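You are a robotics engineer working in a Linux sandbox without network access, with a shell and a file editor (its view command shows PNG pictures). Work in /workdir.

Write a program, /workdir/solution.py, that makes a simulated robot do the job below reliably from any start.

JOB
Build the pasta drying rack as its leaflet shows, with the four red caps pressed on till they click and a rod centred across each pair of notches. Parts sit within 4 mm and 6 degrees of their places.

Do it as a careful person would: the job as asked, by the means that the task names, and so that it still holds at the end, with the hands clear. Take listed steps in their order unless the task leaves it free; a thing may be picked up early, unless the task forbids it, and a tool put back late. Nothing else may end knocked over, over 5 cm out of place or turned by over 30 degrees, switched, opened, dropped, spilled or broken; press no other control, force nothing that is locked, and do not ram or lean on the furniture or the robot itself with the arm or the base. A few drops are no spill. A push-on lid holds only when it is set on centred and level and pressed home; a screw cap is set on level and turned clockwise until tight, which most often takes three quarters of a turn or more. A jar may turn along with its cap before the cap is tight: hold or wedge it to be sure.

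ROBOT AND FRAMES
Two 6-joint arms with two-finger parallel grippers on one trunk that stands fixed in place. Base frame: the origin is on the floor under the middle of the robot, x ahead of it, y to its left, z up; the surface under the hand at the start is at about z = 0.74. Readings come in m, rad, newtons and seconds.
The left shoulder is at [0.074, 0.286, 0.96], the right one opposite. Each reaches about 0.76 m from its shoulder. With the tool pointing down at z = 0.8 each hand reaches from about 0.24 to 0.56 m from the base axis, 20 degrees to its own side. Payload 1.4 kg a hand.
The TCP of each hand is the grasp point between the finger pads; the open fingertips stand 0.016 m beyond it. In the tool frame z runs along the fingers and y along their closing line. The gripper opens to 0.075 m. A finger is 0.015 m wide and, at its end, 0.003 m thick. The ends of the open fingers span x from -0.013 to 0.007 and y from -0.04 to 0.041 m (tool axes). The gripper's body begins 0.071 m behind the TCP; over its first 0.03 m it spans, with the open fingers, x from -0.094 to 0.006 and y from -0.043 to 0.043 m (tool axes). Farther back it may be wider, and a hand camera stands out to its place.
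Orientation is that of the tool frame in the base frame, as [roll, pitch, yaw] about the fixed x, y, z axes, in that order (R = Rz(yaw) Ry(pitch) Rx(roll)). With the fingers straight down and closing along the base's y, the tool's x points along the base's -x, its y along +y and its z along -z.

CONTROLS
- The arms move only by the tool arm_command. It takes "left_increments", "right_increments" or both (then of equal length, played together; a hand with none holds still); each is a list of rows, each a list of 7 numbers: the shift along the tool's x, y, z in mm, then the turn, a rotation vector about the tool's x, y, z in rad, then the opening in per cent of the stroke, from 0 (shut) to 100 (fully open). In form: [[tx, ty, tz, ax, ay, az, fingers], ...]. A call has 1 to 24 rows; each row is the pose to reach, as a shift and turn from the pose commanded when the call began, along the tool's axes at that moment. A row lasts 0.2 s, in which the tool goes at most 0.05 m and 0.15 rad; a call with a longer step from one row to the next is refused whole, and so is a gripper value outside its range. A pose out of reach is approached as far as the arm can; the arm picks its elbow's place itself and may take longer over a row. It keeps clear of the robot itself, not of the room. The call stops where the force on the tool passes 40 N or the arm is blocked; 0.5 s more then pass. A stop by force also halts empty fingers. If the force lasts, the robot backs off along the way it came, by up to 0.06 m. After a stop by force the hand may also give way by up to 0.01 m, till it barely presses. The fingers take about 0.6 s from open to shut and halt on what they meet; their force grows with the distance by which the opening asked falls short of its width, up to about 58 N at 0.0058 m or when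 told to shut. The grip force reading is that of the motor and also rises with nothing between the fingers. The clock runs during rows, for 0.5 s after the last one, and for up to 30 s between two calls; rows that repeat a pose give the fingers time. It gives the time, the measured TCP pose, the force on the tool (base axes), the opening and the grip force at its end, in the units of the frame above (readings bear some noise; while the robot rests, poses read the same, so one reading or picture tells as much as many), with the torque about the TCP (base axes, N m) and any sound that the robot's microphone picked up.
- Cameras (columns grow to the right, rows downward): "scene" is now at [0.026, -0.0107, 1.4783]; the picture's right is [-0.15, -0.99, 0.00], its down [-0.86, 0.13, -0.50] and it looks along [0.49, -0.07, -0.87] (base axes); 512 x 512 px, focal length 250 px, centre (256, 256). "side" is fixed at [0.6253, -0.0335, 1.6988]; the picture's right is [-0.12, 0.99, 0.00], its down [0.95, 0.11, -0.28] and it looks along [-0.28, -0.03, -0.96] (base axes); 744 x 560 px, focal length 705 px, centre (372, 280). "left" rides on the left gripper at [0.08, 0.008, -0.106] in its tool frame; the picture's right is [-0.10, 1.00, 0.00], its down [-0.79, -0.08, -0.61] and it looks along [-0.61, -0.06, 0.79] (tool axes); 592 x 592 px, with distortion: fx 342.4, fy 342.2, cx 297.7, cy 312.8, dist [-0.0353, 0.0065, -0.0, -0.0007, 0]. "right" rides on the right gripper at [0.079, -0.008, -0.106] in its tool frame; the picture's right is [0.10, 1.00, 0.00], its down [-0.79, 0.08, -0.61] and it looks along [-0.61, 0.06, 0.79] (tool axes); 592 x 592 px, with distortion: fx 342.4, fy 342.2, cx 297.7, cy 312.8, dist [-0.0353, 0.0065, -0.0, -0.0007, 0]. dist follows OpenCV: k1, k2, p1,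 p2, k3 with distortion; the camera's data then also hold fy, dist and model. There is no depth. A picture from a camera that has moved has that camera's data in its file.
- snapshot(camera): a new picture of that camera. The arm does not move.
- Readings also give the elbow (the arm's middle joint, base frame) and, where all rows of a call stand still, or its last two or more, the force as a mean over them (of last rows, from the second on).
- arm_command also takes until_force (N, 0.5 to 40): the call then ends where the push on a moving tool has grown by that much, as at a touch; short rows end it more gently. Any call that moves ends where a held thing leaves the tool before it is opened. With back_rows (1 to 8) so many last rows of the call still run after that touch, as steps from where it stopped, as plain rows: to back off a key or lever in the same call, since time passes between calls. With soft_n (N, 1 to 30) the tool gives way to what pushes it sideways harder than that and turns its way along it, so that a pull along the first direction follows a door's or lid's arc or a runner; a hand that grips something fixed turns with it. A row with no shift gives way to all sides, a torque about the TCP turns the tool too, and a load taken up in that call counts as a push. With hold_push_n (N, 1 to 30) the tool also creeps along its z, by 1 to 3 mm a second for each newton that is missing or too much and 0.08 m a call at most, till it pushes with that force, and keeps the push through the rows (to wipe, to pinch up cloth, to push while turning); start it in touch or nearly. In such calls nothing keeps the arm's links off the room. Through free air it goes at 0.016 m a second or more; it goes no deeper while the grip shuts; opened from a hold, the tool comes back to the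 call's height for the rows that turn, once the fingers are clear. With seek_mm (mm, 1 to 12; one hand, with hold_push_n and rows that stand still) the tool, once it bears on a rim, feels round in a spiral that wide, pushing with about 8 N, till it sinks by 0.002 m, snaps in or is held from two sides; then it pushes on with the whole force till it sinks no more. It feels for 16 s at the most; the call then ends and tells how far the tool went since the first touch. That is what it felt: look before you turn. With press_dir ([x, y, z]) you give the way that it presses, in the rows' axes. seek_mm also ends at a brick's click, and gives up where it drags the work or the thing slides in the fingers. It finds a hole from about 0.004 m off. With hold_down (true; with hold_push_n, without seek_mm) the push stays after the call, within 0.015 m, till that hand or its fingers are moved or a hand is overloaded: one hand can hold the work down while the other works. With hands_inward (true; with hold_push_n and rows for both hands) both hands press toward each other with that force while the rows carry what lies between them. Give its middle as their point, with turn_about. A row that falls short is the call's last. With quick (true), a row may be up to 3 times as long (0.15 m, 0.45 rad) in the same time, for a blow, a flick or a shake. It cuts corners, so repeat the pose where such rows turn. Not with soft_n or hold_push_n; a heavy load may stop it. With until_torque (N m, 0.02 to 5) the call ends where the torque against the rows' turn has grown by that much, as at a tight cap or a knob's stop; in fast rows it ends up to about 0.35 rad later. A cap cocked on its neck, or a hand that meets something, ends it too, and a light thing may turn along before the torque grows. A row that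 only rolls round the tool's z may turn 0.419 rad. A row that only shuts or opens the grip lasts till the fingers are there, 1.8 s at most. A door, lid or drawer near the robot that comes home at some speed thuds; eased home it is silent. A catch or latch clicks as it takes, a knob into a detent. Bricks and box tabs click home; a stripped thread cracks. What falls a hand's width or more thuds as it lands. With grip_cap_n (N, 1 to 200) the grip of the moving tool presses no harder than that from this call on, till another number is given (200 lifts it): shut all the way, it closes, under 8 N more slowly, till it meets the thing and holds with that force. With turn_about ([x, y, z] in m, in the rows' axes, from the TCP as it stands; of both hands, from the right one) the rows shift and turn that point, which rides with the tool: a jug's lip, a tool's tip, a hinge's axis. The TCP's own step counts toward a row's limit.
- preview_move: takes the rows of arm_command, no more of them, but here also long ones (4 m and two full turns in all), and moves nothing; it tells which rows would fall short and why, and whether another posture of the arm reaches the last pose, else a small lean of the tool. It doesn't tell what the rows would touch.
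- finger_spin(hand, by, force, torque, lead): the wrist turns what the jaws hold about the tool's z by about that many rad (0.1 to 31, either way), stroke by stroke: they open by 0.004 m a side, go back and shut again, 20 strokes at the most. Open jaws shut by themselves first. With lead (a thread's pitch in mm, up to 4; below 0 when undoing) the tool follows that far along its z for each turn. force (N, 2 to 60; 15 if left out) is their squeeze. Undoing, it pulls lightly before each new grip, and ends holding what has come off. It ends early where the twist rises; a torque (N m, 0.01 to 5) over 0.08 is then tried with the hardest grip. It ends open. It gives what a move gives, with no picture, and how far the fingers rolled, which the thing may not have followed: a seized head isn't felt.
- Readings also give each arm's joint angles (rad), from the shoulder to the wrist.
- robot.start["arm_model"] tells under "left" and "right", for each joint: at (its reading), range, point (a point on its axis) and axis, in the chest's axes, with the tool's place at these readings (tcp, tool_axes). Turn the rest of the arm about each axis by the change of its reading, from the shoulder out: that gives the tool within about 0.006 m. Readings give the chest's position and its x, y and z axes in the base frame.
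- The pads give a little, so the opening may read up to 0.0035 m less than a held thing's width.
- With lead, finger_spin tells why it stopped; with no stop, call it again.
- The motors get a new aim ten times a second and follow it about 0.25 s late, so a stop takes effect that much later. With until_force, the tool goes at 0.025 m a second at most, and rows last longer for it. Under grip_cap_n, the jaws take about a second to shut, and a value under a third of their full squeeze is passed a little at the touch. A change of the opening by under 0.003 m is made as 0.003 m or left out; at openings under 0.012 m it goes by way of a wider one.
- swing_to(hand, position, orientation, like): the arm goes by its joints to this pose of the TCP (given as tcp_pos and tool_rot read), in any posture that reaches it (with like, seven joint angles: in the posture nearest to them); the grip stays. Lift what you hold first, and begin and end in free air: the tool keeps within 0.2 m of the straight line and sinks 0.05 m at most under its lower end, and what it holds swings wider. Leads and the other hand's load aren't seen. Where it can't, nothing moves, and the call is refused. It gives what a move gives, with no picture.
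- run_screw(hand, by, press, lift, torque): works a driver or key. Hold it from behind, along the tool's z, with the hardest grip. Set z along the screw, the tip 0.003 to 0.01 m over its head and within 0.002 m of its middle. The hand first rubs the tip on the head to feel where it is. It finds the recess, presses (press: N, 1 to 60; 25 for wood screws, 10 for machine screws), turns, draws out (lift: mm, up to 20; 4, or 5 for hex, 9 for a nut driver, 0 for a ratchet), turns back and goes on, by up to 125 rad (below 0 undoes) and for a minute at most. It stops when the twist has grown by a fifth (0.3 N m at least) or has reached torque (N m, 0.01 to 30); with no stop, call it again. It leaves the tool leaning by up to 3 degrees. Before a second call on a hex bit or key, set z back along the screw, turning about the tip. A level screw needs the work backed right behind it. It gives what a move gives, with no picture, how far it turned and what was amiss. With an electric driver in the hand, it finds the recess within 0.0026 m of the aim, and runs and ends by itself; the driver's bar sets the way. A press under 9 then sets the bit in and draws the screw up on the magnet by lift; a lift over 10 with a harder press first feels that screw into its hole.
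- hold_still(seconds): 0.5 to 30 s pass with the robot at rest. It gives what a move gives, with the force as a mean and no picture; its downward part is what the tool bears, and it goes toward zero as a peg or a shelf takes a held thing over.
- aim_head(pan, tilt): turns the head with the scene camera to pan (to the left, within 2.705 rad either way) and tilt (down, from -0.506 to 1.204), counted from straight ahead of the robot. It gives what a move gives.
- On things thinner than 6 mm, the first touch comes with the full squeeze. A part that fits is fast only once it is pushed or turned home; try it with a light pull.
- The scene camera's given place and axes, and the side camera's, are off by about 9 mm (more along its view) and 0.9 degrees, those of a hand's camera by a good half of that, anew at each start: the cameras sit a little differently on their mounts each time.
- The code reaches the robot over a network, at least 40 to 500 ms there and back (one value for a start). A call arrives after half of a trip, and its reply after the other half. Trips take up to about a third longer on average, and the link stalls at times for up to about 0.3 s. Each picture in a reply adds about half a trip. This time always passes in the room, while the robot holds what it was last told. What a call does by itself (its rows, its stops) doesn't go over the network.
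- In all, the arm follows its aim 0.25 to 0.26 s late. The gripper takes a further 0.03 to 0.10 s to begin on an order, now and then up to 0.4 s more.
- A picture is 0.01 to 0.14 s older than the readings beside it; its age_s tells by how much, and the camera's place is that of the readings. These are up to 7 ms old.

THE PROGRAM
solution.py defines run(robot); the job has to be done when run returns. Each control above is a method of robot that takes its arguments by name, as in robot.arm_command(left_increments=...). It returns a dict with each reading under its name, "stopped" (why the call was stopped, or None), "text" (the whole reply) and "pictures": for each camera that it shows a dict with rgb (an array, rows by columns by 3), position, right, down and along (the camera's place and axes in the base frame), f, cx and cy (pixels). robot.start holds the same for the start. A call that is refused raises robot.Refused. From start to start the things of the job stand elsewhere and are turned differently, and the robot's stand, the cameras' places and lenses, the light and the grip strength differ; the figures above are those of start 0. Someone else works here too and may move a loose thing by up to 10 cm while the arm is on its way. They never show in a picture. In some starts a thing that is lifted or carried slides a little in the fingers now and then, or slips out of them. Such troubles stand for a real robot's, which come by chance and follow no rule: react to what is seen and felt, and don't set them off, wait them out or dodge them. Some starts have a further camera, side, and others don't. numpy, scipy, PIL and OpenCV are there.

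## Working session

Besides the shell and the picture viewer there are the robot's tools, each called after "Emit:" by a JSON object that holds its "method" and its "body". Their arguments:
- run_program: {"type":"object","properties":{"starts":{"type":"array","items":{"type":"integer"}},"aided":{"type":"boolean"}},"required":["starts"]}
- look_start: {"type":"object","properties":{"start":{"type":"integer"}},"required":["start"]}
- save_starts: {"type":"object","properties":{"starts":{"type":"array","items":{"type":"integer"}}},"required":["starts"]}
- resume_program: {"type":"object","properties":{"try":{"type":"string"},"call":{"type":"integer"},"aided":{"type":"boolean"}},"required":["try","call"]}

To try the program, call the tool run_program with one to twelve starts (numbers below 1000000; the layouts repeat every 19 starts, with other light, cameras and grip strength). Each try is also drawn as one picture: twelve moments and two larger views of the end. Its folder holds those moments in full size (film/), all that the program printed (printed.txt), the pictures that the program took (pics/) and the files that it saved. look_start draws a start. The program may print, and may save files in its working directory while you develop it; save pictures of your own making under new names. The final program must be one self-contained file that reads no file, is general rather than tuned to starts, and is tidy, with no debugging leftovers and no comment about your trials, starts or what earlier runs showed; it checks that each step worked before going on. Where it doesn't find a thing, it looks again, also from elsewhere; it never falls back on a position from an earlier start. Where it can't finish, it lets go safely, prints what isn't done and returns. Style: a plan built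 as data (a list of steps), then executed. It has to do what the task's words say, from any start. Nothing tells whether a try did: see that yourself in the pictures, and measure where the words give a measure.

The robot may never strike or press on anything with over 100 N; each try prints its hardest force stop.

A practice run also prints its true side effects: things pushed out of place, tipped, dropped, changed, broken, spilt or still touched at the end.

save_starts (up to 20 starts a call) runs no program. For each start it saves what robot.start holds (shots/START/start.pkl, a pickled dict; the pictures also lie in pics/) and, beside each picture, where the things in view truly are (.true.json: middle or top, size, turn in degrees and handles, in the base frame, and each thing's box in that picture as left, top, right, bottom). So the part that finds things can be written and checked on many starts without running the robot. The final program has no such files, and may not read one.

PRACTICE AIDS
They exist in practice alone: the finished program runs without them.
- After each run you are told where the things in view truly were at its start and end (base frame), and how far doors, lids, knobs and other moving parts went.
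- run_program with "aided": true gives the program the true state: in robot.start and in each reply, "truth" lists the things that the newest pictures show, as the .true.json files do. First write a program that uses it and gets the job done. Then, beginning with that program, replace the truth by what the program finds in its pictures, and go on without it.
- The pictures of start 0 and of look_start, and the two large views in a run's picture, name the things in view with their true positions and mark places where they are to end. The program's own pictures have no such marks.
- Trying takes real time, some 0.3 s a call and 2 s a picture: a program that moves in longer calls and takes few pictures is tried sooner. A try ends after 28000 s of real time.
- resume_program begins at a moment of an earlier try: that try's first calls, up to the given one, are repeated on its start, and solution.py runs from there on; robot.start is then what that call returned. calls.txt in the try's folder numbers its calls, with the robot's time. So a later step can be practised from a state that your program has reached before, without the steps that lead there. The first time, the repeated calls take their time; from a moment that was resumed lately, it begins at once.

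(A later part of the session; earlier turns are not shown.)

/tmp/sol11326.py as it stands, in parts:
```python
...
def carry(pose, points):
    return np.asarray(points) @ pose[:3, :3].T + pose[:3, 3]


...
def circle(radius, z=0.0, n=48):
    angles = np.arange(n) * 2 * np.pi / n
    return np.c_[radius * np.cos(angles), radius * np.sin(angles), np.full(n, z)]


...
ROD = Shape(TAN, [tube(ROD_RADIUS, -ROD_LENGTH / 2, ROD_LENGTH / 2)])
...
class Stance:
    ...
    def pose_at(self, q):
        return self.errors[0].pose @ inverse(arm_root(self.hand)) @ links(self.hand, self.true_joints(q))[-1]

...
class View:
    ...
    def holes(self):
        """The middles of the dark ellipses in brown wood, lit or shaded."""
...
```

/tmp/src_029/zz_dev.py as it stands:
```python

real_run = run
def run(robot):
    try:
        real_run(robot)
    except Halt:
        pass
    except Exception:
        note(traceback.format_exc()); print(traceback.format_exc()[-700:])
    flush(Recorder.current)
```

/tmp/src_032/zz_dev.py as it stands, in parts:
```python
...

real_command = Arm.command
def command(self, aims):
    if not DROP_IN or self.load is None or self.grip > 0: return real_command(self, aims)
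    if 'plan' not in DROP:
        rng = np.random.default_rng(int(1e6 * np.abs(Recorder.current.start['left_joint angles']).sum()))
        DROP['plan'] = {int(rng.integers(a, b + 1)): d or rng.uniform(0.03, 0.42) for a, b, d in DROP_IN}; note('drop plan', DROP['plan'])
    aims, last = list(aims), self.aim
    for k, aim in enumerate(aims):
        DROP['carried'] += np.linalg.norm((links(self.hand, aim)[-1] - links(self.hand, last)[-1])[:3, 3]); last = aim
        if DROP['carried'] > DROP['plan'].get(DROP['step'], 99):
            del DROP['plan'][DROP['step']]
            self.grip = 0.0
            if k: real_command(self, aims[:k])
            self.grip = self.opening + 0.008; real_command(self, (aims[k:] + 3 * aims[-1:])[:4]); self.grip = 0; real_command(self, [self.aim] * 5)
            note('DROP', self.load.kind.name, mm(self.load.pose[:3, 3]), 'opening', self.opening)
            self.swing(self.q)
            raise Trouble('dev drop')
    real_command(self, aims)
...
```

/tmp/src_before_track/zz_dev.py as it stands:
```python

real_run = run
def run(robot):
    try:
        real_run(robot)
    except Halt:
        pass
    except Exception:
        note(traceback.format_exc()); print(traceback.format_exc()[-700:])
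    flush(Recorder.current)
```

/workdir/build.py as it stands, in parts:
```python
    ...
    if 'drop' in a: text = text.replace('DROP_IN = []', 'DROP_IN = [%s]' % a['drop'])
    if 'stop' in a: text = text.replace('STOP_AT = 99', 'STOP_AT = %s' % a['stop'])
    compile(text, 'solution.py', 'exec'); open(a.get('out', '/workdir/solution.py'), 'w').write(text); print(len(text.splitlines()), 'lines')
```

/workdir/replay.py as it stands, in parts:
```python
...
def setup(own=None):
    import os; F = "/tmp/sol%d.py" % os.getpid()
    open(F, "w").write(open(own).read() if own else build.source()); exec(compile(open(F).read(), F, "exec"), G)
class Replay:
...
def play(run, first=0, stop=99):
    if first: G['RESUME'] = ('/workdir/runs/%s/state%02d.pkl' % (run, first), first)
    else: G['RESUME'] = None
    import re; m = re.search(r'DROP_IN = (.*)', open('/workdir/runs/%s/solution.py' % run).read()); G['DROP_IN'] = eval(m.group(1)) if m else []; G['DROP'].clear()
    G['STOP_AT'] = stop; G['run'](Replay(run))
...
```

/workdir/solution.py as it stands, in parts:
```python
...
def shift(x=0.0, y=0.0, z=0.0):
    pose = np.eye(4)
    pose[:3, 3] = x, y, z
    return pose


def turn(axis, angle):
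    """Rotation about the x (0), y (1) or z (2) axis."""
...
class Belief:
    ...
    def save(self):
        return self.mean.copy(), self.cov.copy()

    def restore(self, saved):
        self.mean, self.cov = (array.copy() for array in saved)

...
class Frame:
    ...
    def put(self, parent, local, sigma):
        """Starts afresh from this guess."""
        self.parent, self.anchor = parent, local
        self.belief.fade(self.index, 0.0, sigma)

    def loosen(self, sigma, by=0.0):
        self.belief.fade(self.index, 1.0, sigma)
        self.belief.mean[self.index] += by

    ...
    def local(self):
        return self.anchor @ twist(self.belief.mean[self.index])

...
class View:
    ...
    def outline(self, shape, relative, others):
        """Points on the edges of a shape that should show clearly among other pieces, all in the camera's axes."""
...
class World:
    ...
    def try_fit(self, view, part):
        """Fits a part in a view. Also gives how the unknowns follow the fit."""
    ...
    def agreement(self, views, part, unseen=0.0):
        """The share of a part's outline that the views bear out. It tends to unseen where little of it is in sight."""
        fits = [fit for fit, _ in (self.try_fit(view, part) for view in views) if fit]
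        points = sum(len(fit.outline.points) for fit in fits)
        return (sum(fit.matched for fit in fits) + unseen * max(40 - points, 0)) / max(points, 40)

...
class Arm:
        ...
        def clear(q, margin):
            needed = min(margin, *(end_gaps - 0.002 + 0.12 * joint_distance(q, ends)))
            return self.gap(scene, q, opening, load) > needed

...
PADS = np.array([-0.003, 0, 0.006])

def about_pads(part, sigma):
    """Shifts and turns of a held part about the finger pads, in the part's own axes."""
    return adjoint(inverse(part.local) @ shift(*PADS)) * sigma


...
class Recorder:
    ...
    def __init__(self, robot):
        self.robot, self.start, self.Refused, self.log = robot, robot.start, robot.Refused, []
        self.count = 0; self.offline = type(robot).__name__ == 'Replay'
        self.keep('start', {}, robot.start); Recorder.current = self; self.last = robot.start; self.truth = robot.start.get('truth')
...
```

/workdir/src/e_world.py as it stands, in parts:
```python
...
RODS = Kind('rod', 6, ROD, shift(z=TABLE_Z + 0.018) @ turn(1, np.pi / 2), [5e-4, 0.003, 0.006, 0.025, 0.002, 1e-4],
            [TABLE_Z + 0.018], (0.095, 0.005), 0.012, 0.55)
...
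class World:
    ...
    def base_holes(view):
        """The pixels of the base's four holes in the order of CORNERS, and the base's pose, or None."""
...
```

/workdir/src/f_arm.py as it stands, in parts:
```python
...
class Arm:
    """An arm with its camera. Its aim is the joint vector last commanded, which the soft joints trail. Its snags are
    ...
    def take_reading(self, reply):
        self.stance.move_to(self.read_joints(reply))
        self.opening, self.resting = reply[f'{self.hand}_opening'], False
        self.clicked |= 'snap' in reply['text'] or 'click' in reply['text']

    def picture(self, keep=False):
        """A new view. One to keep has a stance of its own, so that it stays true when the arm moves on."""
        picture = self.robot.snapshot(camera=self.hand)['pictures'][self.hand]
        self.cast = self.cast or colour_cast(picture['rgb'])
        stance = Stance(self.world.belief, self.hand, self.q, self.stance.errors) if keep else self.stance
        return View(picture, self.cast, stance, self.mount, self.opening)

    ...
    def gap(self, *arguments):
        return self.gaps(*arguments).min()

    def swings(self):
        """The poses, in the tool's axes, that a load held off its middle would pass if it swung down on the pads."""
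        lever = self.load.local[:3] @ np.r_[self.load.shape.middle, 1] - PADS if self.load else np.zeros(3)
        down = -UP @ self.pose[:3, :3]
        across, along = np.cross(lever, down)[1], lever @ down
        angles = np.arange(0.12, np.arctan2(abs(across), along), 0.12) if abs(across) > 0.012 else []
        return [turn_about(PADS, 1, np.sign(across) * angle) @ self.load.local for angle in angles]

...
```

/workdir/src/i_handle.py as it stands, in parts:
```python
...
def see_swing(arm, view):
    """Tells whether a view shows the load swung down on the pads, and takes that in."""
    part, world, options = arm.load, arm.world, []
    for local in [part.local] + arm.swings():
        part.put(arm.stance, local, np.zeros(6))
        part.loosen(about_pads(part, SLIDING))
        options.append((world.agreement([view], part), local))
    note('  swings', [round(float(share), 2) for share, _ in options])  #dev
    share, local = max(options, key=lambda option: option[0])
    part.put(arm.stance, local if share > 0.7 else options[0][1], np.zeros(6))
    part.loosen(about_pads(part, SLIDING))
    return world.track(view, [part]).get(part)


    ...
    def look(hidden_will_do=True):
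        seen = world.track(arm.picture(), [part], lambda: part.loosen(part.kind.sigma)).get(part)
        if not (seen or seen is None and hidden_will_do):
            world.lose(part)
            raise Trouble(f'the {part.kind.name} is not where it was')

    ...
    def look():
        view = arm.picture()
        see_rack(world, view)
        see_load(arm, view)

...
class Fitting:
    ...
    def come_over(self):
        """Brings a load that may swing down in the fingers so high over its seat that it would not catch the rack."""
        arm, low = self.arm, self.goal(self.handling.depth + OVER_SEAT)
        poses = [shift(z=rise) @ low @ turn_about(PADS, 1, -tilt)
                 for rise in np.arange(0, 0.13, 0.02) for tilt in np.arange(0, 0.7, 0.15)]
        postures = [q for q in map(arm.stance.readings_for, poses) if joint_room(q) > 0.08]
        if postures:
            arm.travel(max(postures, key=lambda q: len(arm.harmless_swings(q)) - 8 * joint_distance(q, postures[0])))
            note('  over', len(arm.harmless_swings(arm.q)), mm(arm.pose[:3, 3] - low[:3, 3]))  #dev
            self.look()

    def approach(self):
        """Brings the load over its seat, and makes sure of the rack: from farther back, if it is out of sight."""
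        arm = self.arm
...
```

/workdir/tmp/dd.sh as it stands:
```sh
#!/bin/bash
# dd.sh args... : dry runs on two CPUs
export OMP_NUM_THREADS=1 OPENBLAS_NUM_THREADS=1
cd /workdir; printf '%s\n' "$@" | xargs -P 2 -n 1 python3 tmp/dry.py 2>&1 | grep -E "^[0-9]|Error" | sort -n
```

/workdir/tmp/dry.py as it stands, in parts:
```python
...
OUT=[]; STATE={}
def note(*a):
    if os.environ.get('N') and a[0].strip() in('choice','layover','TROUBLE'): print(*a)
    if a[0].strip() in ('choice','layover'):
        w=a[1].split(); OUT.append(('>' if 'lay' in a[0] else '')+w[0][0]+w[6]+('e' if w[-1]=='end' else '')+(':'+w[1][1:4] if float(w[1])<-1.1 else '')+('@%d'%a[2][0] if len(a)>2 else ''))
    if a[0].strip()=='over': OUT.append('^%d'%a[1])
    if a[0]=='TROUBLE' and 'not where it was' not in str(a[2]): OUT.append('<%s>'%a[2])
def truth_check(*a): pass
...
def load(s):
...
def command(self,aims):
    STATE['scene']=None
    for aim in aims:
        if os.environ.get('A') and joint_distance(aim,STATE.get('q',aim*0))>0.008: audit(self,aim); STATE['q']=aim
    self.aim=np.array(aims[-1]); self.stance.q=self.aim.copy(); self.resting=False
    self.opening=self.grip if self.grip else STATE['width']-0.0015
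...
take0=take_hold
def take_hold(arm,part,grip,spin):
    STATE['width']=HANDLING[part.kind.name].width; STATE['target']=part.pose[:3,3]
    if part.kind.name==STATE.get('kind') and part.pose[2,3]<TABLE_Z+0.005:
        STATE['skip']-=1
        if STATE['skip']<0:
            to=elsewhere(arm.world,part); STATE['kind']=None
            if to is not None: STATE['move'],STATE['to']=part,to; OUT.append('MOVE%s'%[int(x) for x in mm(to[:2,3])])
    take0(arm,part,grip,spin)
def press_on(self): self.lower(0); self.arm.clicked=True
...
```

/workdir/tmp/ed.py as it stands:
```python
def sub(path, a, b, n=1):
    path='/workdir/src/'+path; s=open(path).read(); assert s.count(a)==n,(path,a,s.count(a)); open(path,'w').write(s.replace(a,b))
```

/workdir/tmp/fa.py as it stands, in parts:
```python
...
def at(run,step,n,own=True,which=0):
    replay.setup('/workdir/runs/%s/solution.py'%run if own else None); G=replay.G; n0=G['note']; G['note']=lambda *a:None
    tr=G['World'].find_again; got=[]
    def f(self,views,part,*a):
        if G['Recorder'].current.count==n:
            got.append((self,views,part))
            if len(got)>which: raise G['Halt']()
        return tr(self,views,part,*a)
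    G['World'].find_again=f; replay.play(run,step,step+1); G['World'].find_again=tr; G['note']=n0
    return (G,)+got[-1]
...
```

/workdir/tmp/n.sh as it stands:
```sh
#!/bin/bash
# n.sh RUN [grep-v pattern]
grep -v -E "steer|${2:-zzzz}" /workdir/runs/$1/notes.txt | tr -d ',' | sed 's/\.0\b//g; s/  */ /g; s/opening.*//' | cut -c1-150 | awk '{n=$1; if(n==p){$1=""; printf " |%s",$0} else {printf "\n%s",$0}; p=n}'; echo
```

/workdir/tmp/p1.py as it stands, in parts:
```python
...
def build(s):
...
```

```bash
cd /workdir; python3 - <<'E'
s=open('/workdir/tmp/dry.py').read()
s=s.replace("    if a[0].strip()=='over': OUT.append('^%d'%a[1])\n","    if a[0].strip()=='over': OUT.append('^%d/%d+%d'%(a[1],STATE.pop('sw',9),a[2][2]))\n")
s=s.replace("    self.aim=np.array(aims[-1]);","""        if self.load and self.load.kind is RODS:
            rack=self.world.rack(); T=self.stance.pose_at(aim); STATE['sw']=min(STATE.get('sw',9),min([k for k,sw in enumerate(self.swings()[:9]) if rack.gap(carry(T@sw,ROD.skin))<0]+[9]))
    self.aim=np.array(aims[-1]);""")
s=s.replace("    take0(arm,part,grip,spin)","    take0(arm,part,grip,spin); STATE['sw']=9")
open('/workdir/tmp/dry.py','w').write(s)
E
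time bash tmp/dd.sh $(seq 0 18) | sed 's/|.*| \(.*|\)/\1/'
```

```text
0 9 7 r20e ^9/9+118 r16e ^9/9+118 l24e ^9/9+117 l20e ^9/9+117 l20e ^9/9+117 l24e ^9/9+118 | 45s
1 9 7 r12 ^9/8+79 r12 ^9/9+79 r12 ^9/9+98 r16 ^9/5+98 r16 ^9/9+79 l8 ^9/9+98 | 41s
2 9 7 r24e ^9/9+118 r20e ^9/9+118 r20e ^9/9+118 l24e ^9/9+118 l20e ^9/9+117 l24e ^9/3+118 | 70s
3 9 7 l28e ^9/9+118 l24e ^9/9+118 l24e ^9/8+118 l24e ^9/9+118 l20e ^9/9+118 l20e ^9/9+118 | 77s
4 9 7 r28e ^9/9+118 r28e ^9/9+118 l24e ^9/9+117 l24e ^9/9+118 l20e ^9/9+117 l8 ^9/9+98 | 44s
5 9 7 l28e ^9/9+118 l24e ^9/9+118 l20e ^9/9+118 l20e ^9/9+118 l16e ^9/9+118 l20e ^9/9+118 | 44s
6 9 7 r12 ^9/9+79 r12e ^9/9+118 r8e ^9/9+118 l24e ^9/9+117 l20e ^9/9+118 l20e ^9/8+118 | 56s
7 9 7 r24e ^9/9+118 r24e ^9/9+118 r20e ^9/9+118 l8 ^9/9+78 l12 ^9/9+78 l4 ^9/9+79 | 48s
8 9 7 r24e ^9/9+118 r20e ^9/9+118 r20e ^9/9+118 r20e ^9/9+118 r24e ^9/9+118 r28e ^9/9+118 | 34s
9 9 7 l20e ^9/9+117 l24e ^9/9+117 l20e ^9/9+118 l20e ^9/9+118 l20e ^9/9+118 l20e ^9/9+118 | 38s
10 9 7 l16e ^9/9+97 l16e ^9/9+97 l8 ^9/9+98 l12 ^9/9+98 l8 ^9/9+98 l16 ^9/9+79 | 80s
11 9 7 r20e ^9/9+118 r16e ^9/9+118 l28e ^9/9+117 l24e ^9/9+118 l24e ^9/7+118 l24e ^9/9+118 | 77s
12 9 7 r12 ^9/9+79 l12 ^9/9+98 l8 ^9/9+98 l8 ^9/9+79 l8 ^9/9+98 l8 ^9/9+79 | 92s
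13 9 7 r24e ^9/9+118 r24e ^9/9+118 r20e ^9/9+118 l24e ^9/9+118 l24e ^9/9+118 l24e ^9/9+118 | 39s
14 9 7 l28e ^9/9+117 l24e ^9/9+117 l20e ^9/9+118 l20e ^9/9+118 l16e ^9/9+118 l8 ^9/9+98 | 43s
15 9 7 r24e ^9/9+118 r24e ^9/9+118 r20e ^9/9+118 l24e ^9/9+117 l20e ^9/9+118 l24e ^9/9+118 | 52s
16 9 7 r12 ^9/9+79 r16 ^9/9+79 r12 ^9/9+79 r16 ^9/9+79 r20 ^9/9+79 r16 ^9/9+98 | 69s
17 9 7 r24e ^9/9+118 r20e ^9/9+118 r24e ^9/9+118 l24e ^9/9+117 l20e ^9/9+118 l24e ^9/9+118 | 37s
18 9 7 r28e ^9/9+118 r20e ^9/9+118 l24e ^9/9+98 l28e ^9/9+118 l24e ^9/9+118 l28e ^9/9+118 | 78s
real	9m27.657s
user	17m44.340s
sys	0m0.849s
```

```bash
cd /workdir; python3 - <<'E'
s=open('/workdir/src/zz_dev.py').read()
s=s.replace("""            self.grip = self.opening + 0.008;""","""            if os.environ.get('SWING') or SWING:
                force, rows = SWING.pop(0)
                for cap, n in ((force, rows), (200, 3)):
                    self.take_reading(self.robot.arm_command(**{self.hand + '_increments': [[0] * 7] * n}, grip_cap_n=cap))
                note('SWING', force, rows, self.opening); return real_command(self, aims[k:])
            self.grip = self.opening + 0.008;""").replace("os.environ.get('SWING') or ","")
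s=s.replace("real_command = Arm.command","SWING = []\nreal_command = Arm.command")
open('/workdir/src/zz_dev.py','w').write(s)
s=open('/workdir/build.py').read()
s=s.replace("    if 'stop' in a:","    if 'swing' in a: text = text.replace('SWING = []', 'SWING = [%s]' % a['swing'])\n    if 'stop' in a:")
open('/workdir/build.py','w').write(s)
E
python3 build.py resume=032_start72:14 stop=18 "drop=(14,14,0.3),(15,15,0.3),(16,16,0.3),(17,17,0.3)" "swing=(8,2),(4,2),(2,2),(1,3)"; sed -n 590,596p runs/032_start72/calls.txt | cut -c1-100
```

```text
['[592] ===== 14 fit the rod 2 clock 871.5 cpu 159.3\n']
2374 lines
590 867.8 s arm_command
591 871.5 s arm_command
592 871.7 s snapshot
593 877.4 s arm_command
594 879.5 s arm_command
595 881.2 s arm_command
596 881.4 s snapshot
```

Emit:
{"method": "resume_program", "body": {"try": "032_start72", "call": 592, "aided": true}}

```text
start 72: the program ran to its end; ended at 1184 s after 170 calls; force stops 0; side effects: none; picture: runs/033_start72/film.png
truly, at the start (base frame, m): rack base middle [0.475, -0.08, 0.754], turned -90.0 degrees; rack post middle [0.416, -0.258, 0.848], turned -91.0 degrees; rack post middle [0.468, -0.259, 0.848], turned -91.0 degrees; rack post middle [0.52, -0.261, 0.848], turned -91.0 degrees; rack post middle [0.572, -0.262, 0.848], turned -91.0 degrees; notched rail middle [0.381, -0.055, 0.751], turned -90.0 degrees; notched rail middle [0.327, -0.029, 0.751], turned -89.0 degrees; drying rod middle [0.456, 0.237, 0.758], turned -85.0 degrees; drying rod middle [0.459, 0.21, 0.758], turned -85.0 degrees; drying rod middle [0.461, 0.183, 0.758], turned -85.0 degrees; drying rod middle [0.463, 0.157, 0.758], turned -85.0 degrees; drying rod middle [0.466, 0.13, 0.758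], turned -85.0 degrees; drying rod middle [0.468, 0.103, 0.758], turned -85.0 degrees; post cap middle [0.59, -0.106, 0.75], turned 160.0 degrees; post cap middle [0.553, -0.333, 0.75], turned 87.0 degrees; post cap middle [0.304, -0.31, 0.75], turned -21.0 degrees
truly, at the end (base frame, m): rack base middle [0.475, -0.08, 0.754], turned -90.0 degrees; rack post middle [0.527, 0.03, 0.849], turned -55.0 degrees; rack post middle [0.527, -0.19, 0.849], turned -88.0 degrees; rack post middle [0.423, 0.03, 0.849], turned -59.0 degrees; rack post middle [0.423, -0.19, 0.85], turned -80.0 degrees; notched rail middle [0.527, -0.08, 0.929], turned -90.0 degrees; notched rail middle [0.423, -0.08, 0.929], turned -90.0 degrees; drying rod middle [0.474, -0.064, 0.935], turned -90.0 degrees; drying rod middle [0.474, -0.03, 0.935], turned -90.0 degrees; drying rod middle [0.461, 0.185, 0.758], turned -85.0 degrees; drying rod middle [0.475, -0.13, 0.935], turned 90.0 degrees; drying rod middle [0.474, -0.162, 0.935], turned -90.0 degrees; drying rod middle [0.475, -0.096, 0.935], turned -90.0 degrees; post cap middle [0.527, -0.19, 0.951], turned 153.0 degrees; post cap middle [0.527, 0.03, 0.951], turned 101.0 degrees; post cap middle [0.423, 0.03, 0.951], turned -33.0 degrees
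fit the rod 2: the right arm was stopped: stopped in row 6 (right hand): the held thing left the tool; the commanded pose is now the measured one
```

```bash
cd /workdir; bash tmp/n.sh 033_start72 | grep -v "miss \[" | cut -c1-260 | grep -v "^\[[0-9]*\] rack o*\.*o*\.*o* | load True \[[-0-9. ]*\] *$" | head -70
```

```text
[592] ===== 14 fit the rod 2 clock 871.7 cpu 0.9226 | choice right -0.61 [461.5 170.7 758.6] tilt 24 spin 0.17 end
[609] at grasp [-0.1 -0.9 -1.4]
[610] shut 10.9 [-0.5 -0.9 -2.1] | drop plan {14: 0.3 15: 0.3 16: 0.3 17: 0.3}
[612] load True [0.1 -0.1 -0.2 0.5 0 -1.6] 
[613] ['stops so far: 4' 'stopped in row 6 (right hand): the held thing left the tool; the commanded pose is now the measured one'] clock: 900
[614] TROUBLE fit the rod 2 the right arm was stopped: stopped in row 6 (right hand): the held thing left the tool; the commanded pose is now the meas
[626] guess [481.1 177 940.7 -9.7 1451.8 214.4] [478.6 180.9 942 24.9 1431.9 172.1] 0.07512 | guess [428 164 758 -109.6 1568 109.6] [426.1 164 758.1 -106.9 1569.4 106.8] 0.8376 | guess [426 164 760 -109.6 1568 109.6] [426.2 164 757.9 -106.5 1567.4 108.2] 0.770
[639] at grasp [-0.9 0.1 0.9]
[640] shut 10.5 [-0.6 0.1 -0.3]
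[642] SWING 8 2 0.0105
[644] load True [0.2 -0 0.3 -1 -4.8 -1.8] 
[646] over 9 [-2 -1.7 120.7]
[647] rack .o.o.ooooooo | load True [-0 -0.1 -0.1 1.5 -0.6 3.6]
[649] rack ooXooooooooo | load True [-0 0 0.1 -0.6 -1.2 -1]
[655] rack oooooooo.ooo | load True [-0 0 -0 0.6 0.4 -0.6] | entered [[0.8 -0.4 2.2] [0.8 -0.3 2.5]] | truth rod[0.8 0 -0.7]
[658] rack oo.oooooooooo | left [[0.1 -0.4 0.2] [0.1 -0.3 -0.3]] | truth rod[0 0.2 -0.2] | ===== 15 fit the rod 3 clock 1010 cpu 47.15 | choice right -0.62 [469 116.6 757.6] tilt 20 spin 0.00 end
[670] at grasp [-0.1 -1.7 -3.1]
[671] shut 10.9 [0.3 -1.5 -2.9]
[673] load True [-0.4 -0.1 -0.4 -0.9 -0.1 -2.5] 
[677] SWING 4 2 0.0109
[679] over 9 [-2.6 -1.2 119.6]
[688] rack ooooooooooooo | load True [-0 0 -0 0.1 0.1 0.1] | entered [[0.3 0.3 2.6] [0.3 0.4 3]] | truth rod[0.3 -0.3 -0.3]
[691] rack oooooooooooooo | left [[-0.1 0.1 0.2] [-0.1 0.2 -0.4]] | truth rod[-0.2 -0.5 -0.2] | ===== 16 fit the rod 4 clock 1061 cpu 57.61 | choice left -0.58 [450.5 251.2 758.4] tilt 24 spin 0.00 end
[703] at grasp [-0 0.7 -0.1]
[704] shut 10.9 [-0.2 0.8 -0.5]
[706] load True [0.3 -0.2 -0 0.2 -0.4 4.2] 
[710] SWING 2 2 0.0109
[712] over 9 [-0.8 -2.8 116.7]
[723] rack oooooooooooooo | load True [0 -0 -0 -0.7 0.1 0.2] | entered [[0.6 0.4 5.1] [0.6 0.4 4.8]] | truth rod[0.7 -0.4 -0.1]
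[725] rack oooooooooooooo | load True [-0 -0 0 0.1 -0.1 -0.1] | sunk [[-0 0.4 1] [0 0.2 0.5]]
[728] rack ooooooooooooooo | left [[-0.7 -0.4 0.2] [-0.7 -0.3 -0.2]] | truth rod[0.3 -0 -0.1] | ===== 17 fit the rod 5 clock 1124 cpu 71.33 | choice left -0.50 [454.1 224.4 758.5] tilt 24 spin 0.00 end
[739] at grasp [0.5 -0.4 1.3]
[740] shut 10.9 [0 -0.7 0.7]
[742] load True [0.2 -0.1 -0.1 -0.4 -1.7 -1.5] 
[746] SWING 1 3 0.0109
[748] over 9 [-1 1.9 115]
[759] rack ooooooo.ooooooo | load True [-0.1 -0 0.1 -0.2 -0.3 0.4] | entered [[0.4 0.3 1.7] [0.4 0.4 1.4]] | truth rod[1.3 -0.3 -0.5]
[762] rack oo.ooooooooooooo | left [[-0.1 0.2 0.2] [-0.2 0.3 -0.4]] | truth rod[0.7 -0.4 -0.1] | ===== 18 fit the rod 6 clock 1183 cpu 84.58
```

```bash
cd /workdir; export OMP_NUM_THREADS=1; cat > tmp/t.py <<'E'
import sys; sys.path.insert(0,'/workdir'); import replay,numpy as np
replay.setup('/workdir/runs/033_start72/solution.py'); G=replay.G; G['note']=lambda *a:None
sl=G['see_load']
def f(arm,view):
    n=G['Recorder'].current.count
    if n in (644,647,649,673,680,713,749):
        part=arm.load; sl(arm,view); B=arm.world.belief; saved=B.save(),part.anchor,part.local
        for a in (0.2,0.3,0.45,0.6,0.8):
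            B.restore(saved[0]); part.anchor=saved[1]
            part.anchor=G['turn_about'](G['PADS'],1,-a)@part.anchor
            out=[]; G['note']=lambda *a:out.append(a[1]) if 'swings' in a[0] else 0
            r=sl(arm,view); G['note']=lambda *a:None
            print(n,a,r,G['mm'](G['untwist'](G['inverse'](G['shift'](*G['PADS']))@part.local@G['inverse'](saved[2])@G['shift'](*G['PADS']))),out)
        B.restore(saved[0]); part.anchor=saved[1]
    return sl(arm,view)
G['see_load']=f
G['RESUME']=('/workdir/runs/032_start72/state14.pkl',14); G['run'](replay.Replay('033_start72'))
E
python3 tmp/t.py
```

```text
fit the rod 2: the right arm was stopped: stopped in row 6 (right hand): the held thing left the tool; the commanded pose is now the measured one
644 0.2 True [-1.4, 0.1, 1.3, -2.6, -202.7, 1.9] []
644 0.3 True [-1.6, 0.2, 1.2, 1.5, -303.0, 0.9] []
644 0.45 True [-0.4, 0.1, 0.3, 0.0, -450.8, 0.5] []
644 0.6 True [-0.2, 0.1, 0.1, -1.2, -600.2, 1.0] []
644 0.8 True [-0.0, -0.0, -0.2, 0.1, 0.9, 0.2] [[0.35, 0.23, 0.25, 0.57, 0.55, 0.68, 0.76, 0.93, 0.97, 0.93, 0.67, 0.69, 0.51, 0.4, 0.43, 0.3, 0.25, 0.26, 0.27, 0.24]]
647 0.2 True [0.6, -0.1, -0.4, 1.5, 36.3, 1.8] []
647 0.3 True [-0.9, 0.1, 0.8, 2.8, -302.3, 0.2] []
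647 0.45 True [-0.9, 0.0, 0.6, -2.0, -452.0, 0.7] []
647 0.6 True [0.1, 0.1, -0.1, 0.1, -599.8, 0.7] []
647 0.8 True [0.6, -0.1, -1.2, 0.8, 2.0, 2.3] [[0.5, 0.15, 0.17, 0.51, 0.63, 0.6, 0.87, 0.74, 0.8, 0.58, 0.73, 0.67, 0.67, 0.58, 0.7, 0.71, 0.31, 0.24, 0.18, 0.15, 0.12, 0.16]]
649 0.2 True [-0.4, 0.0, 0.6, 0.3, -32.8, 0.7] []
649 0.3 True [-0.8, 0.0, 1.4, 2.5, -42.7, 1.1] []
649 0.45 True [-0.3, 0.1, 0.6, -0.6, -6.2, -0.9] [[0.43, 0.5, 0.81, 0.82, 0.86, 0.86, 0.88, 0.57, 0.68, 0.68, 0.38, 0.42, 0.53, 0.15, 0.18, 0.14, 0.11]]
649 0.6 True [-0.2, 0.1, 0.5, -0.4, -6.6, -1.1] [[0.23, 0.45, 0.76, 0.81, 0.87, 0.88, 0.85, 0.83, 0.84, 0.65, 0.71, 0.55, 0.57, 0.51, 0.16, 0.09, 0.1, 0.15]]
649 0.8 True [2.8, -0.1, -0.7, 2.0, -794.6, -0.3] []
DIVERGED at 657 snapshot
```

```bash
cd /workdir; export OMP_NUM_THREADS=1; cat > tmp/t.py <<'E'
import sys; sys.path.insert(0,'/workdir'); import replay,numpy as np
for run in sys.argv[1:]:
    replay.G.clear(); replay.G['__name__']='sol'
    replay.setup('/workdir/runs/%s/solution.py'%run); G=replay.G; G['note']=lambda *a:None
    sl=G['see_load']; shift,turn,PADS=G['shift'],G['turn'],G['PADS']; rows=[]
    def f(arm,view):
        n=G['Recorder'].current.count; r=sl(arm,view); part=arm.load; W=arm.world; B=W.belief
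        if part.kind.name=='rod':
            own=W.agreement([view],part); line=[n,round(own,2)]
            if own<0.85 or len(rows)%8==0:
                saved=B.save(),part.anchor,part.local; sc=[]
                for a in np.arange(-0.36,1.1,0.12):
                    part.put(arm.stance,shift(*PADS)@turn(1,a)@shift(*-PADS)@saved[2],np.zeros(6)); part.loosen(G['about_pads'](part,G['SLIDING']*[0.5,1,0.5,1,0.7,1]))
                    fit=W.try_fit(view,part)[0]
                    sc.append('%2d/%d'%(fit.matched,len(fit.outline.points)) if fit else '-')
                B.restore(saved[0]); part.anchor=saved[1]; line+=sc
            rows.append(line)
        return r
    G['see_load']=f; replay.play(run,13,19)
    print(run,len(rows),'looks; own percentiles',np.percentile([r[1] for r in rows],[0,5,25,50]).round(2))
    for r in [r for r in rows if len(r)>2][:14]: print('  ',*r)
E
python3 tmp/t.py 032_start68 032_start77 > tmp/a.txt & python3 tmp/t.py 032_start74 032_start78 > tmp/b.txt; wait; cat tmp/a.txt tmp/b.txt
```

```text
032_start68 48 looks; own percentiles [0.77 0.82 0.88 0.9 ]
   518 0.94 39/51 37/50 50/53 50/52 44/47 50/52 28/44 28/38 24/43 29/43  9/34  6/25 11/36
   524 0.8 29/47 34/52 38/50 37/47 38/47 38/51 27/43 30/46 23/44 28/39 13/58 10/52  7/45
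   530 0.83 22/36 35/51 47/54 42/46 43/50 32/47 28/37 26/34 33/48 29/52 13/34  9/54  4/66
   555 0.84 27/39 31/43 30/48 41/51 41/52 33/49 23/38 27/48 28/49 37/51 10/29 13/63  6/23
   589 0.98 27/41 46/47 46/47 43/44 43/43 42/43 35/51 40/49 21/47 15/36 22/65 16/77  6/69
   624 0.86 19/39 39/44 41/46 41/46 38/42 39/44 28/52 31/46 25/43 12/37 14/55 13/67 15/76
   657 0.89 27/42 36/42 36/43 40/42 41/48 39/46 34/49 30/43 28/45 15/36 13/59 10/34 15/72
   659 0.77 32/44 35/40 34/42 37/44 39/48 34/44 28/48 30/44 34/47 34/48 17/36 15/63  8/75
   667 0.84 33/46 40/43 35/42 39/43 43/46 40/45 35/46 30/47 29/44 32/44 16/50 15/44 12/30
   692 0.85 22/36 38/43 43/46 38/43 39/44 41/44 32/48 33/51 22/41 16/42 18/40 14/50 11/62
   706 0.82 27/45 37/44 45/49 39/46 38/43 36/41 32/45 32/39 29/51 19/46 13/43 16/67  8/71
032_start77 50 looks; own percentiles [0.64 0.74 0.79 0.84]
   514 0.89 46/72 40/73 54/64 51/61 37/52 35/57 41/61 17/62 23/56 20/56  9/82  8/81  8/71
   533 0.83 40/72 51/66 57/70 64/75 64/80 54/73 41/71 39/75 18/87 15/80 11/91  9/83 15/90
   554 0.84 47/70 37/61 74/86 76/87 62/79 53/77 53/80 28/79 18/76 12/83 13/80 13/80 23/99
   556 0.8 43/67 69/83 56/72 65/80 60/78 56/86 59/85 45/79 15/74 12/83 15/86 14/82 20/88
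   558 0.85 35/58 60/86 60/75 73/86 67/83 62/82 61/82 38/81 15/70 13/80 19/86 13/84 36/95
   562 0.83 44/64 54/76 60/76 64/77 65/81 57/90 56/80 25/76 19/76 16/81 17/85 19/88 19/81
   580 0.93 35/55 52/62 51/56 53/58 50/57 43/67 42/63 22/63 21/52 16/66 22/85 14/71 26/79
   584 0.84 35/60 58/76 72/84 68/83 70/86 46/74 63/91 35/87 18/81 16/87 13/91 14/93 25/94
   586 0.79 50/80 67/85 69/84 64/79 71/92 58/76 55/84 43/80 16/80 11/87 12/83 26/94 29/98
   590 0.76 32/57 54/80 49/76 58/75 71/96 62/92 52/80 20/65 18/82  8/82 12/84 13/78 28/77
   607 0.81 35/55 40/62 47/51 44/57 57/60 43/51 29/54 15/70 20/71 14/70 16/83 20/84 17/31
   612 0.8 28/68 39/75 71/88 75/95 66/83 47/87 15/85 19/82 15/83 20/83 27/96 31/103 12/49
   614 0.78 24/74 41/83 64/84 72/87 69/92 42/86 31/74 18/79 24/71 19/84 29/95 34/101 11/44
   616 0.84 27/77 38/75 67/81 67/78 67/83 48/88 33/71 18/83 11/77 17/94 28/89 27/89 16/61
032_start74 46 looks; own percentiles [0.78 0.8  0.85 0.88]
   444 0.8 29/43 30/42 38/46 35/44 33/40 36/45 29/46 27/40 26/44 17/42  7/31  7/37  9/38
   462 0.95 41/49 39/45 49/50 48/49 49/50 44/49 30/41 33/49 25/44 26/44 10/38  8/55 12/78
   466 0.84 37/44 39/45 40/47 43/49 38/45 39/48 26/38 26/40 31/49 28/49 14/49  8/63  6/77
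   468 0.83 34/46 34/46 40/48 40/46 37/43 31/41 26/44 27/37 30/50 24/51 14/45  7/64  8/82
   485 0.84 24/41 40/48 38/46 44/52 39/45 41/48 28/44 31/39 28/44 23/43 12/33  7/35  4/26
   489 0.78 21/36 38/53 40/49 40/49 38/46 37/46 30/43 31/43 27/44 25/42 25/40 17/57  3/56
   493 0.85 24/37 38/46 42/48 45/49 43/49 43/48 32/44 35/45 25/45 14/35 13/49 11/59 10/77
   495 0.83 26/41 36/46 43/53 40/48 42/48 35/48 31/39 33/49 32/46 20/39 12/24 11/52  7/69
   497 0.78 18/37 33/46 42/54 38/46 38/49 37/46 30/43 32/46 28/45 25/47 10/58 11/70 12/76
   499 0.84 23/38 43/52 44/52 40/46 39/46 41/48 32/45 31/44 31/45 24/46 13/42 11/50 11/78
   527 0.94 25/39 38/47 43/45 46/50 45/48 48/49 30/41 32/50 34/46 24/44 15/44 18/55  7/51
   531 0.84 16/40 34/48 42/53 40/48 38/45 34/45 27/49 32/50 27/46 23/47 12/50 16/59 12/67
   561 0.89 32/45 35/45 41/50 43/48 43/47 39/49 32/45 35/48 30/46 17/37 20/41 16/66  7/61
   591 0.84 36/47 37/51 36/51 41/47 43/51 36/49 27/47 27/44 31/48 25/46 16/46 10/43 14/62
032_start78 51 looks; own percentiles [0.6  0.68 0.78 0.82]
   491 0.7 19/25 29/33 31/34 36/40 34/37 31/33 29/36 31/41 27/40 23/39 13/36 10/28  7/22
   498 0.8 22/31 34/35 32/33 33/33 36/37 35/42 28/34 29/45 26/40 19/36 25/36 13/31 18/69
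   502 0.65 20/36 29/34 24/32 27/33 25/32 26/32 25/38 24/43 24/41 23/36 13/60 14/58 16/69
   506 0.78 25/31 29/31 31/32 31/32 33/35 33/34 29/38 27/38 19/36 16/47 27/38 10/70 14/70
   508 0.68 12/30 25/31 24/31 31/37 26/32 29/33 27/39 26/41 23/41 31/41 27/39 13/62 17/74
   510 0.82 24/31 26/31 30/34 30/33 28/31 29/36 26/36 27/36 23/44 19/48 15/52  8/56  9/64
   531 0.68 22/27 24/28 23/27 26/30 24/26 25/31 27/35 21/38 22/36 19/39 12/40  6/23  5/23
   537 0.82 21/32 31/35 32/36 30/32 36/39 32/37 29/33 26/37 28/39 21/36 19/37  8/36 12/73
   539 0.78 23/29 25/29 31/34 30/32 29/31 30/39 27/38 26/37 25/38 19/38 13/55 13/52 12/69
   541 0.72 14/30 18/37 20/34 27/32 32/35 29/38 21/33 21/34 22/40 22/38 18/35  9/57 10/69
   543 0.68 21/31 27/31 29/34 28/34 28/36 28/34 24/32 24/37 24/36 19/43 21/50 14/59 11/61
   560 0.6 13/23 14/23 18/28 22/29 18/25 22/27 15/22 15/20 16/24 13/21 12/23 14/25  6/24
   564 0.8 22/29 39/40 32/34 32/33 35/37 35/36 30/39 29/36 30/38 20/37 18/38 13/53 14/51
   566 0.82 26/31 30/31 35/38 35/38 32/33 35/36 26/33 31/42 29/34 24/40 10/36 12/55 12/57
```

```bash
cd /workdir/tmp; cat > e1.py <<'E'
from ed import sub
sub('i_handle.py', "local if share > 0.7 else options[0][1]", "local if share > max(0.7, options[0][0] + 0.1) else options[0][1]")
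sub('i_handle.py', """  #dev
            self.look()

    def approach""", """  #dev
            see_swing(arm, arm.picture())

    def approach""")
E
python3 e1.py; cd ..; bash tmp/n.sh 032_start69 | awk -F'[][]' '$2>524 && $2<560' | cut -c1-200; echo; bash tmp/n.sh 032_start75 | awk -F'[][]' '$2>705 && $2<760' | cut -c1-900;  echo; bash tmp/n.sh 032_start73 | head -4 | cut -c1-600; bash tmp/n.sh 032_start72 | grep check | cut -c1-1200
```

```text
[527] miss [[1.2 0.2 9.8]]
[529] miss [[0.5 1.9 1.5]]
[531] miss [[0.8 2.8 -3.4]]
[533] miss [[0.1 3.6 1.5]]
[535] miss [[0.6 -2.8 2.9]]
[537] miss [[0.3 -1.2 3.3]]
[540] at grasp [-2.8 5 -6.1] | TROUBLE fit the near left cap the fingers are not round the cap
[542] choice left -0.54 [288.3 -230.5 739.6] tilt 28 spin 0.17
[546] miss [[-2.4 1.7 6.5]]
[548] miss [[-1.8 1.6 0.6]]
[550] miss [[-0.9 0.4 -2.7]]
[553] at grasp [0.4 0.2 -1.2]
[554] shut 20.4 [0.7 0.4 -1.2]
[556] load True [-0.1 -0 -0.3 4.6 -7.5 -1.8] 

[707] rack ooooooo.oo.oooooo | left [[-0.2 -0.3 0.2] [-0.2 -0.2 -0.2]] | truth rod[0.5 -0 -0] | ===== 19 check the rack clock 1020 cpu 202.6
[716] rack oo.ooooooo.oooooo | rack o.ooooo..o.oooooo | rack ooooooooo.oooo..o | rack oooooooo..o.ooooo | check far left cap 0.9626 [[0.3 0.2 0.4] [-0.1 0.1 0.4]] | check far right cap 0.9714 [[-0 -0.1 0.4] [-0.1 0.1 0.4]] | check near left cap 0.9 [[0.1 0.1 0.2] [0.1 -0.1 0.2]] | check near right cap 0.9231 [[-0 -0.3 0.2] [-0.3 -0.2 0.2]] | check rod 1 0.8571 [[1.4 -0.5 0.3] [1.4 -0.8 -0.2]] | left [[1.4 -0.5 0.3] [1.4 -0.8 -0.2]] | check rod 2 0.8527 [[0.8 0.5 -0.1] [0.8 0.1 -0.4]] | left [[0.8 0.5 -0.1] [0.8 0.1 -0.4]] | check rod 3 0.881 [[-2.2 0.1 0.1] [-2.2 0.2 -0.4]] | left [[-2.2 0.1 0.1] [-2.2 0.2 -0.4]] | check rod 4 0.8226 [[-3 -0.6 0.3] [-3 -0.4 0]] | left [[-3 -0.6 0.3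] [-3 -0.4 0]] | check rod 5 0.8929 [[-0.7 -0.4 0.2] [-0.7 -0.4 -0.1]] | left [[-0.7 -0.4 0.2] [-0.7 -0.4 -0.1]] | check rod 6 0.9083 [[-0.5 -0.5 0.2] [-0.5 -0.2 -0.1]] | left [[-0.5 -0.5 0.2] [-0.5 -0.2 -0.1]]
[718] left [[-3 -0.6 0.3] [-3 -0.4 0]] | choice right -0.46 [504.8 -62.5 935.7] tilt 20 spin 0.17 end
[722] miss [[0.3 0.6 -0.8]]
[725] at grasp [-1.2 -1.8 -1.4]
[726] shut 10.7 [-1.2 -1.4 -1.5]
[729] rack o.Xoooooooooooooo | left [[-1.8 -0.3 0.1] [-1.8 -0.4 -0.3]] | truth rod[0.3 0.1 -0.1]
[739] rack oo.oooooooooooooo | rack o.ooooo..o.oooooo | rack ooooooooo.oooo.o. | rack oooooooo..o.ooooo | check far left cap 0.9192 [[0.3 0.2 0.4] [0.1 0 0.4]] | check far right cap 0.9714 [[0.1 -0.1 0.4] [-0.1 0.1 0.4]] | check near left cap 0.9125 [[0.1 0.2 0.2] [0.1 0 0.2]] | check near right cap 0.9355 [[0.1 -0.2 0.2] [-0.2 -0.1 0.2]] | check rod 1 0.9067 [[1.4 -0.1 0.1] [1.4 -0.7 -0.2]] | left [[1.4 -0.1 0.1] [1.4 -0.7 -0.2]] | check rod 2 0.7956 [[0.5 -0.2 0.2] [0.5 0.4 -0.4]] | left [[0.5 -0.2 0.2] [0.5 0.4 -0.4]] | check rod 3 0.8358 [[-2.3 -0.2 0.2] [-2.3 0.3 -0.3]] | left [[-2.3 -0.2 0.2] [-2.3 0.3 -0.3]] | check rod 4 0.8359 [[-2.5 -0.5 0.3] [-2.5 -0.4 -0.1]] | left [[-2.5 -0.5 0.3] [-2.5 -0.4 -0.1]] | check rod 5 0.9348 [[-0.4 -0.4 0.2] [-0.4 -0.3 -0.2]] | left [[-0.4 -0.4 0.2] [-0.4 -0.3 -0.2]] | check rod 6 0.8558 [[-0.5 0 0.2] [-0.5 -0.1 -0.1]] | left [[-0.5 0 0.2] [-0.5 -
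[740] ===== 21 end clock 1110 cpu 221.2


[2] ===== 0 find the parts clock 1.8 cpu 0.564
[36] sightings ['r' 'r' 'r' 'r' 'r' 'r'] | TROUBLE find the parts the base is not seen well enough
[72] sightings ['r' 'r' 'r' 'r' 'r' 'r' 'r' 'l' 'l'] | errors [0.1 0.1 0.1 0.1 0.1 0.1 0.1 0.2 0.5] | rail ([359 -114.1] 0.91) ([272.7 -130] 0.9) | rod ([393.3 55.2] 0.78) ([387.6 81.7] 0.78) ([366 188.1] 0.79) ([382.4 108.4] 0.8) ([376.6 134.9] 0.8) ([371.3 161.7] 0.79) | post ([544.5 -354.6] 0.72) ([387.8 -353.6] 0.68) ([492.3 -354.2] 0.7) ([440.3 -354.1] 0.65) | cap ([241.9 -289.4] 1) ([367.4 -270.1] 1) ([304.4 -390.4] 0.98) ([611.8 -204] 1) | truth rail[-1.1 -1.2 0.2] rail[-0.7 -1 0.2] rod[-1.6 -0.3 -0.2] rod[-2.2 0.1 0.3] rod[-2.8 0.5 -0.3] rod[-2.4 -0.2 0.4] rod[-3.2 0.3 0.3] rod[-2. | =
[799] rack o.ooooo.ooooooooo | left [[0.3 -0.4 0.3] [0.3 -0.4 -0.2]] | truth rod[-0.7 -0.2 -0] | ===== 19 check the rack clock 1220 cpu 246.9
[809] rack o.oooooo.o..ooooo | rack oo.oooo.oooo..ooo | rack o.ooooooo.ooooo.o | rack ooooooooooooooooo | check far left cap 0.8941 [[0.2 0.3 0.3] [-0.3 0.1 0.3]] | check far right cap 0.85 [[0.1 -0 0.3] [-0.1 0.1 0.3]] | check near left cap 0.8607 [[0 0 0.3] [-0.2 -0.1 0.3]] | check near right cap 0.9322 [[0.4 -0.2 0.3] [0.2 -0 0.3]] | check rod 1 0.8687 [[10.3 -1.6 0.3] [10.3 -1.7 0.2]] | left [[10.3 -1.6 0.3] [10.3 -1.7 0.2]] | check rod 2 0.7882 [[0.8 0 0.1] [0.8 -0.1 -0.3]] | left [[0.8 0 0.1] [0.8 -0.1 -0.3]] | check rod 3 0.9244 [[-0.7 0.1 0.1] [-0.7 0.3 -0.3]] | left [[-0.7 0.1 0.1] [-0.7 0.3 -0.3]] | check rod 4 0.8396 [[0.4 0.2 0] [0.4 0.2 -0.3]] | left [[0.4 0.2 0] [0.4 0.2 -0.3]] | check rod 5 0.8413 [[-1.7 0.6 -0] [-1.7 0.6 -0.4]] | left [[-1.7 0.6 -0] [-1.7 0.6 -0.4]] | check rod 6 0.8824 [[0 -0.3 0.1] [0.1 -0.1 -0.2]] | left [[0 -0.3 0.1] [0.1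 -0.1 -0.2]] | truth rod[0.3 -0.5 -0.3] rod[0.1 -0.6 -0.2] rod[1 -1 -0.2] rod[-0.7 0.2 -0.1] base[0 0 0] post[-1.1 -0.6 0.1] post[0.3 0 -0] post[-0.1 -0.3 -0] | TROUBLE check the rack not in place: rod 1
[847] rack oo.oooooooo.ooooo | rack o.oooooooo.oooooo | rack o.ooooooo.oooo.oo | rack ooooooooooooooooo | check far left cap 0.9011 [[0.4 0.4 0.3] [-0.1 0.2 0.3]] | check far right cap 0.9333 [[0.1 0.2 0.3] [-0 0.2 0.3]] | check near left cap 0.8952 [[0.1 0.2 0.3] [-0.2 -0 0.3]] | check near right cap 0.8417 [[0.2 0.1 0.3] [0.2 0.1 0.3]] | check rod 1 0.8632 [[-0.9 -0.4 0.2] [-0.9 -0.5 0]] | left [[-0.9 -0.4 0.2] [-0.9 -0.5 0]] | check rod 2 0.8614 [[0.9 0.2 0.1] [0.9 -0 -0.2]] | left [[0.9 0.2 0.1] [0.9 -0 -0.2]] | check rod 3 0.9339 [[-0.8 0.2 0.2] [-0.8 0.4 -0.2]] | left [[-0.8 0.2 0.2] [-0.8 0.4 -0.2]] | check rod 4 0.9062 [[-0.2 0.3 0.3] [-0.2 0.4 -0.1]] | left [[-0.2 0.3 0.3] [-0.2 0.4 -0.1]] | check rod 5 0.7931 [[-2.1 0.6 0.1] [-2.1 0.6 -0.2]] | left [[-2.1 0.6 0.1] [-2.1 0.6 -0.2]] | check rod 6 0.8504 [[-0.1 -0.1 0.1] [-0.1 0 -0.2]] | left [[-0.1 -0.1 0.1] [-0.1 0 -0.2]] | truth rod[-0.2 -0.7 -0.1] rod[-0.5 -0.6 -0] rod[1 -1.1 -0.2] rod[-0.9 0.1 -0.1] base[0 0 0] post[-1.1 -0.6 0.1] post[0.1 -0.1 -1] post[-0.2 -0.3 | ===== 20 take the hands away clock 1324 cpu 270.1
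```

```bash
cd /workdir; export OMP_NUM_THREADS=1; cat > tmp/t.py <<'E'
import sys; sys.path.insert(0,'/workdir'); import replay,numpy as np,cv2
replay.setup(); G=replay.G; G['note']=lambda *a:None
def f(world,views):
    ims=[]
    for v in views:
        if v.stance.hand=='left':
            im=(255*(v.rgb[...,::-1]/255.)**0.7).astype('uint8').copy()
            for h in v.holes(): cv2.circle(im,tuple(int(x) for x in h),9,(0,255,0),1)
            ims.append(im); print(len(v.holes()),world.base_holes(v) is not None)
    cv2.imwrite('/workdir/tmp/m.png',np.vstack([np.hstack(ims[:3]),np.hstack(ims[3:6])])); raise G['Halt']()
G['find_base']=f; replay.play('032_start73',0,1)
E
python3 tmp/t.py; grep -h sightings runs/03[12]*/notes.txt runs/029*/notes.txt | sed "s/'//g;s/, //g" | awk '{print $3}' | tr '\n' ' '
```

```text
0 False
4 False
6 False
5 False
7 False
7 False
6 False
[rrrrrllllll] [rrrrrllll] [rrrrllllll] [rrrrrrllllll] [rrrrrllllll] [rrrllll] [rrrrrlll] [rrrrrlllll] [rrrrll] [rrrllllll] [rrrrllllll] [rrrrlllll] [rrrrrllllll] [rrrrllllll] [rrrrrllllll] [rrrrrrlllll] [rrrrrr] [rrrrrrrll] [rrrrlllll] [rrrrrllllll] [rrrrrllllll] [rrrrrrlllll] [rrrllllll] [rrrrrrllllll] [rrrrrrlllll] [rrrrrlllll] [rrrrllllll] [rrrrrlll] [rrrrlll] [rrrrrllllll] [rrrrrllllll] [rrrrrllllll] [rrrrllll] [rrrlllll] 
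```

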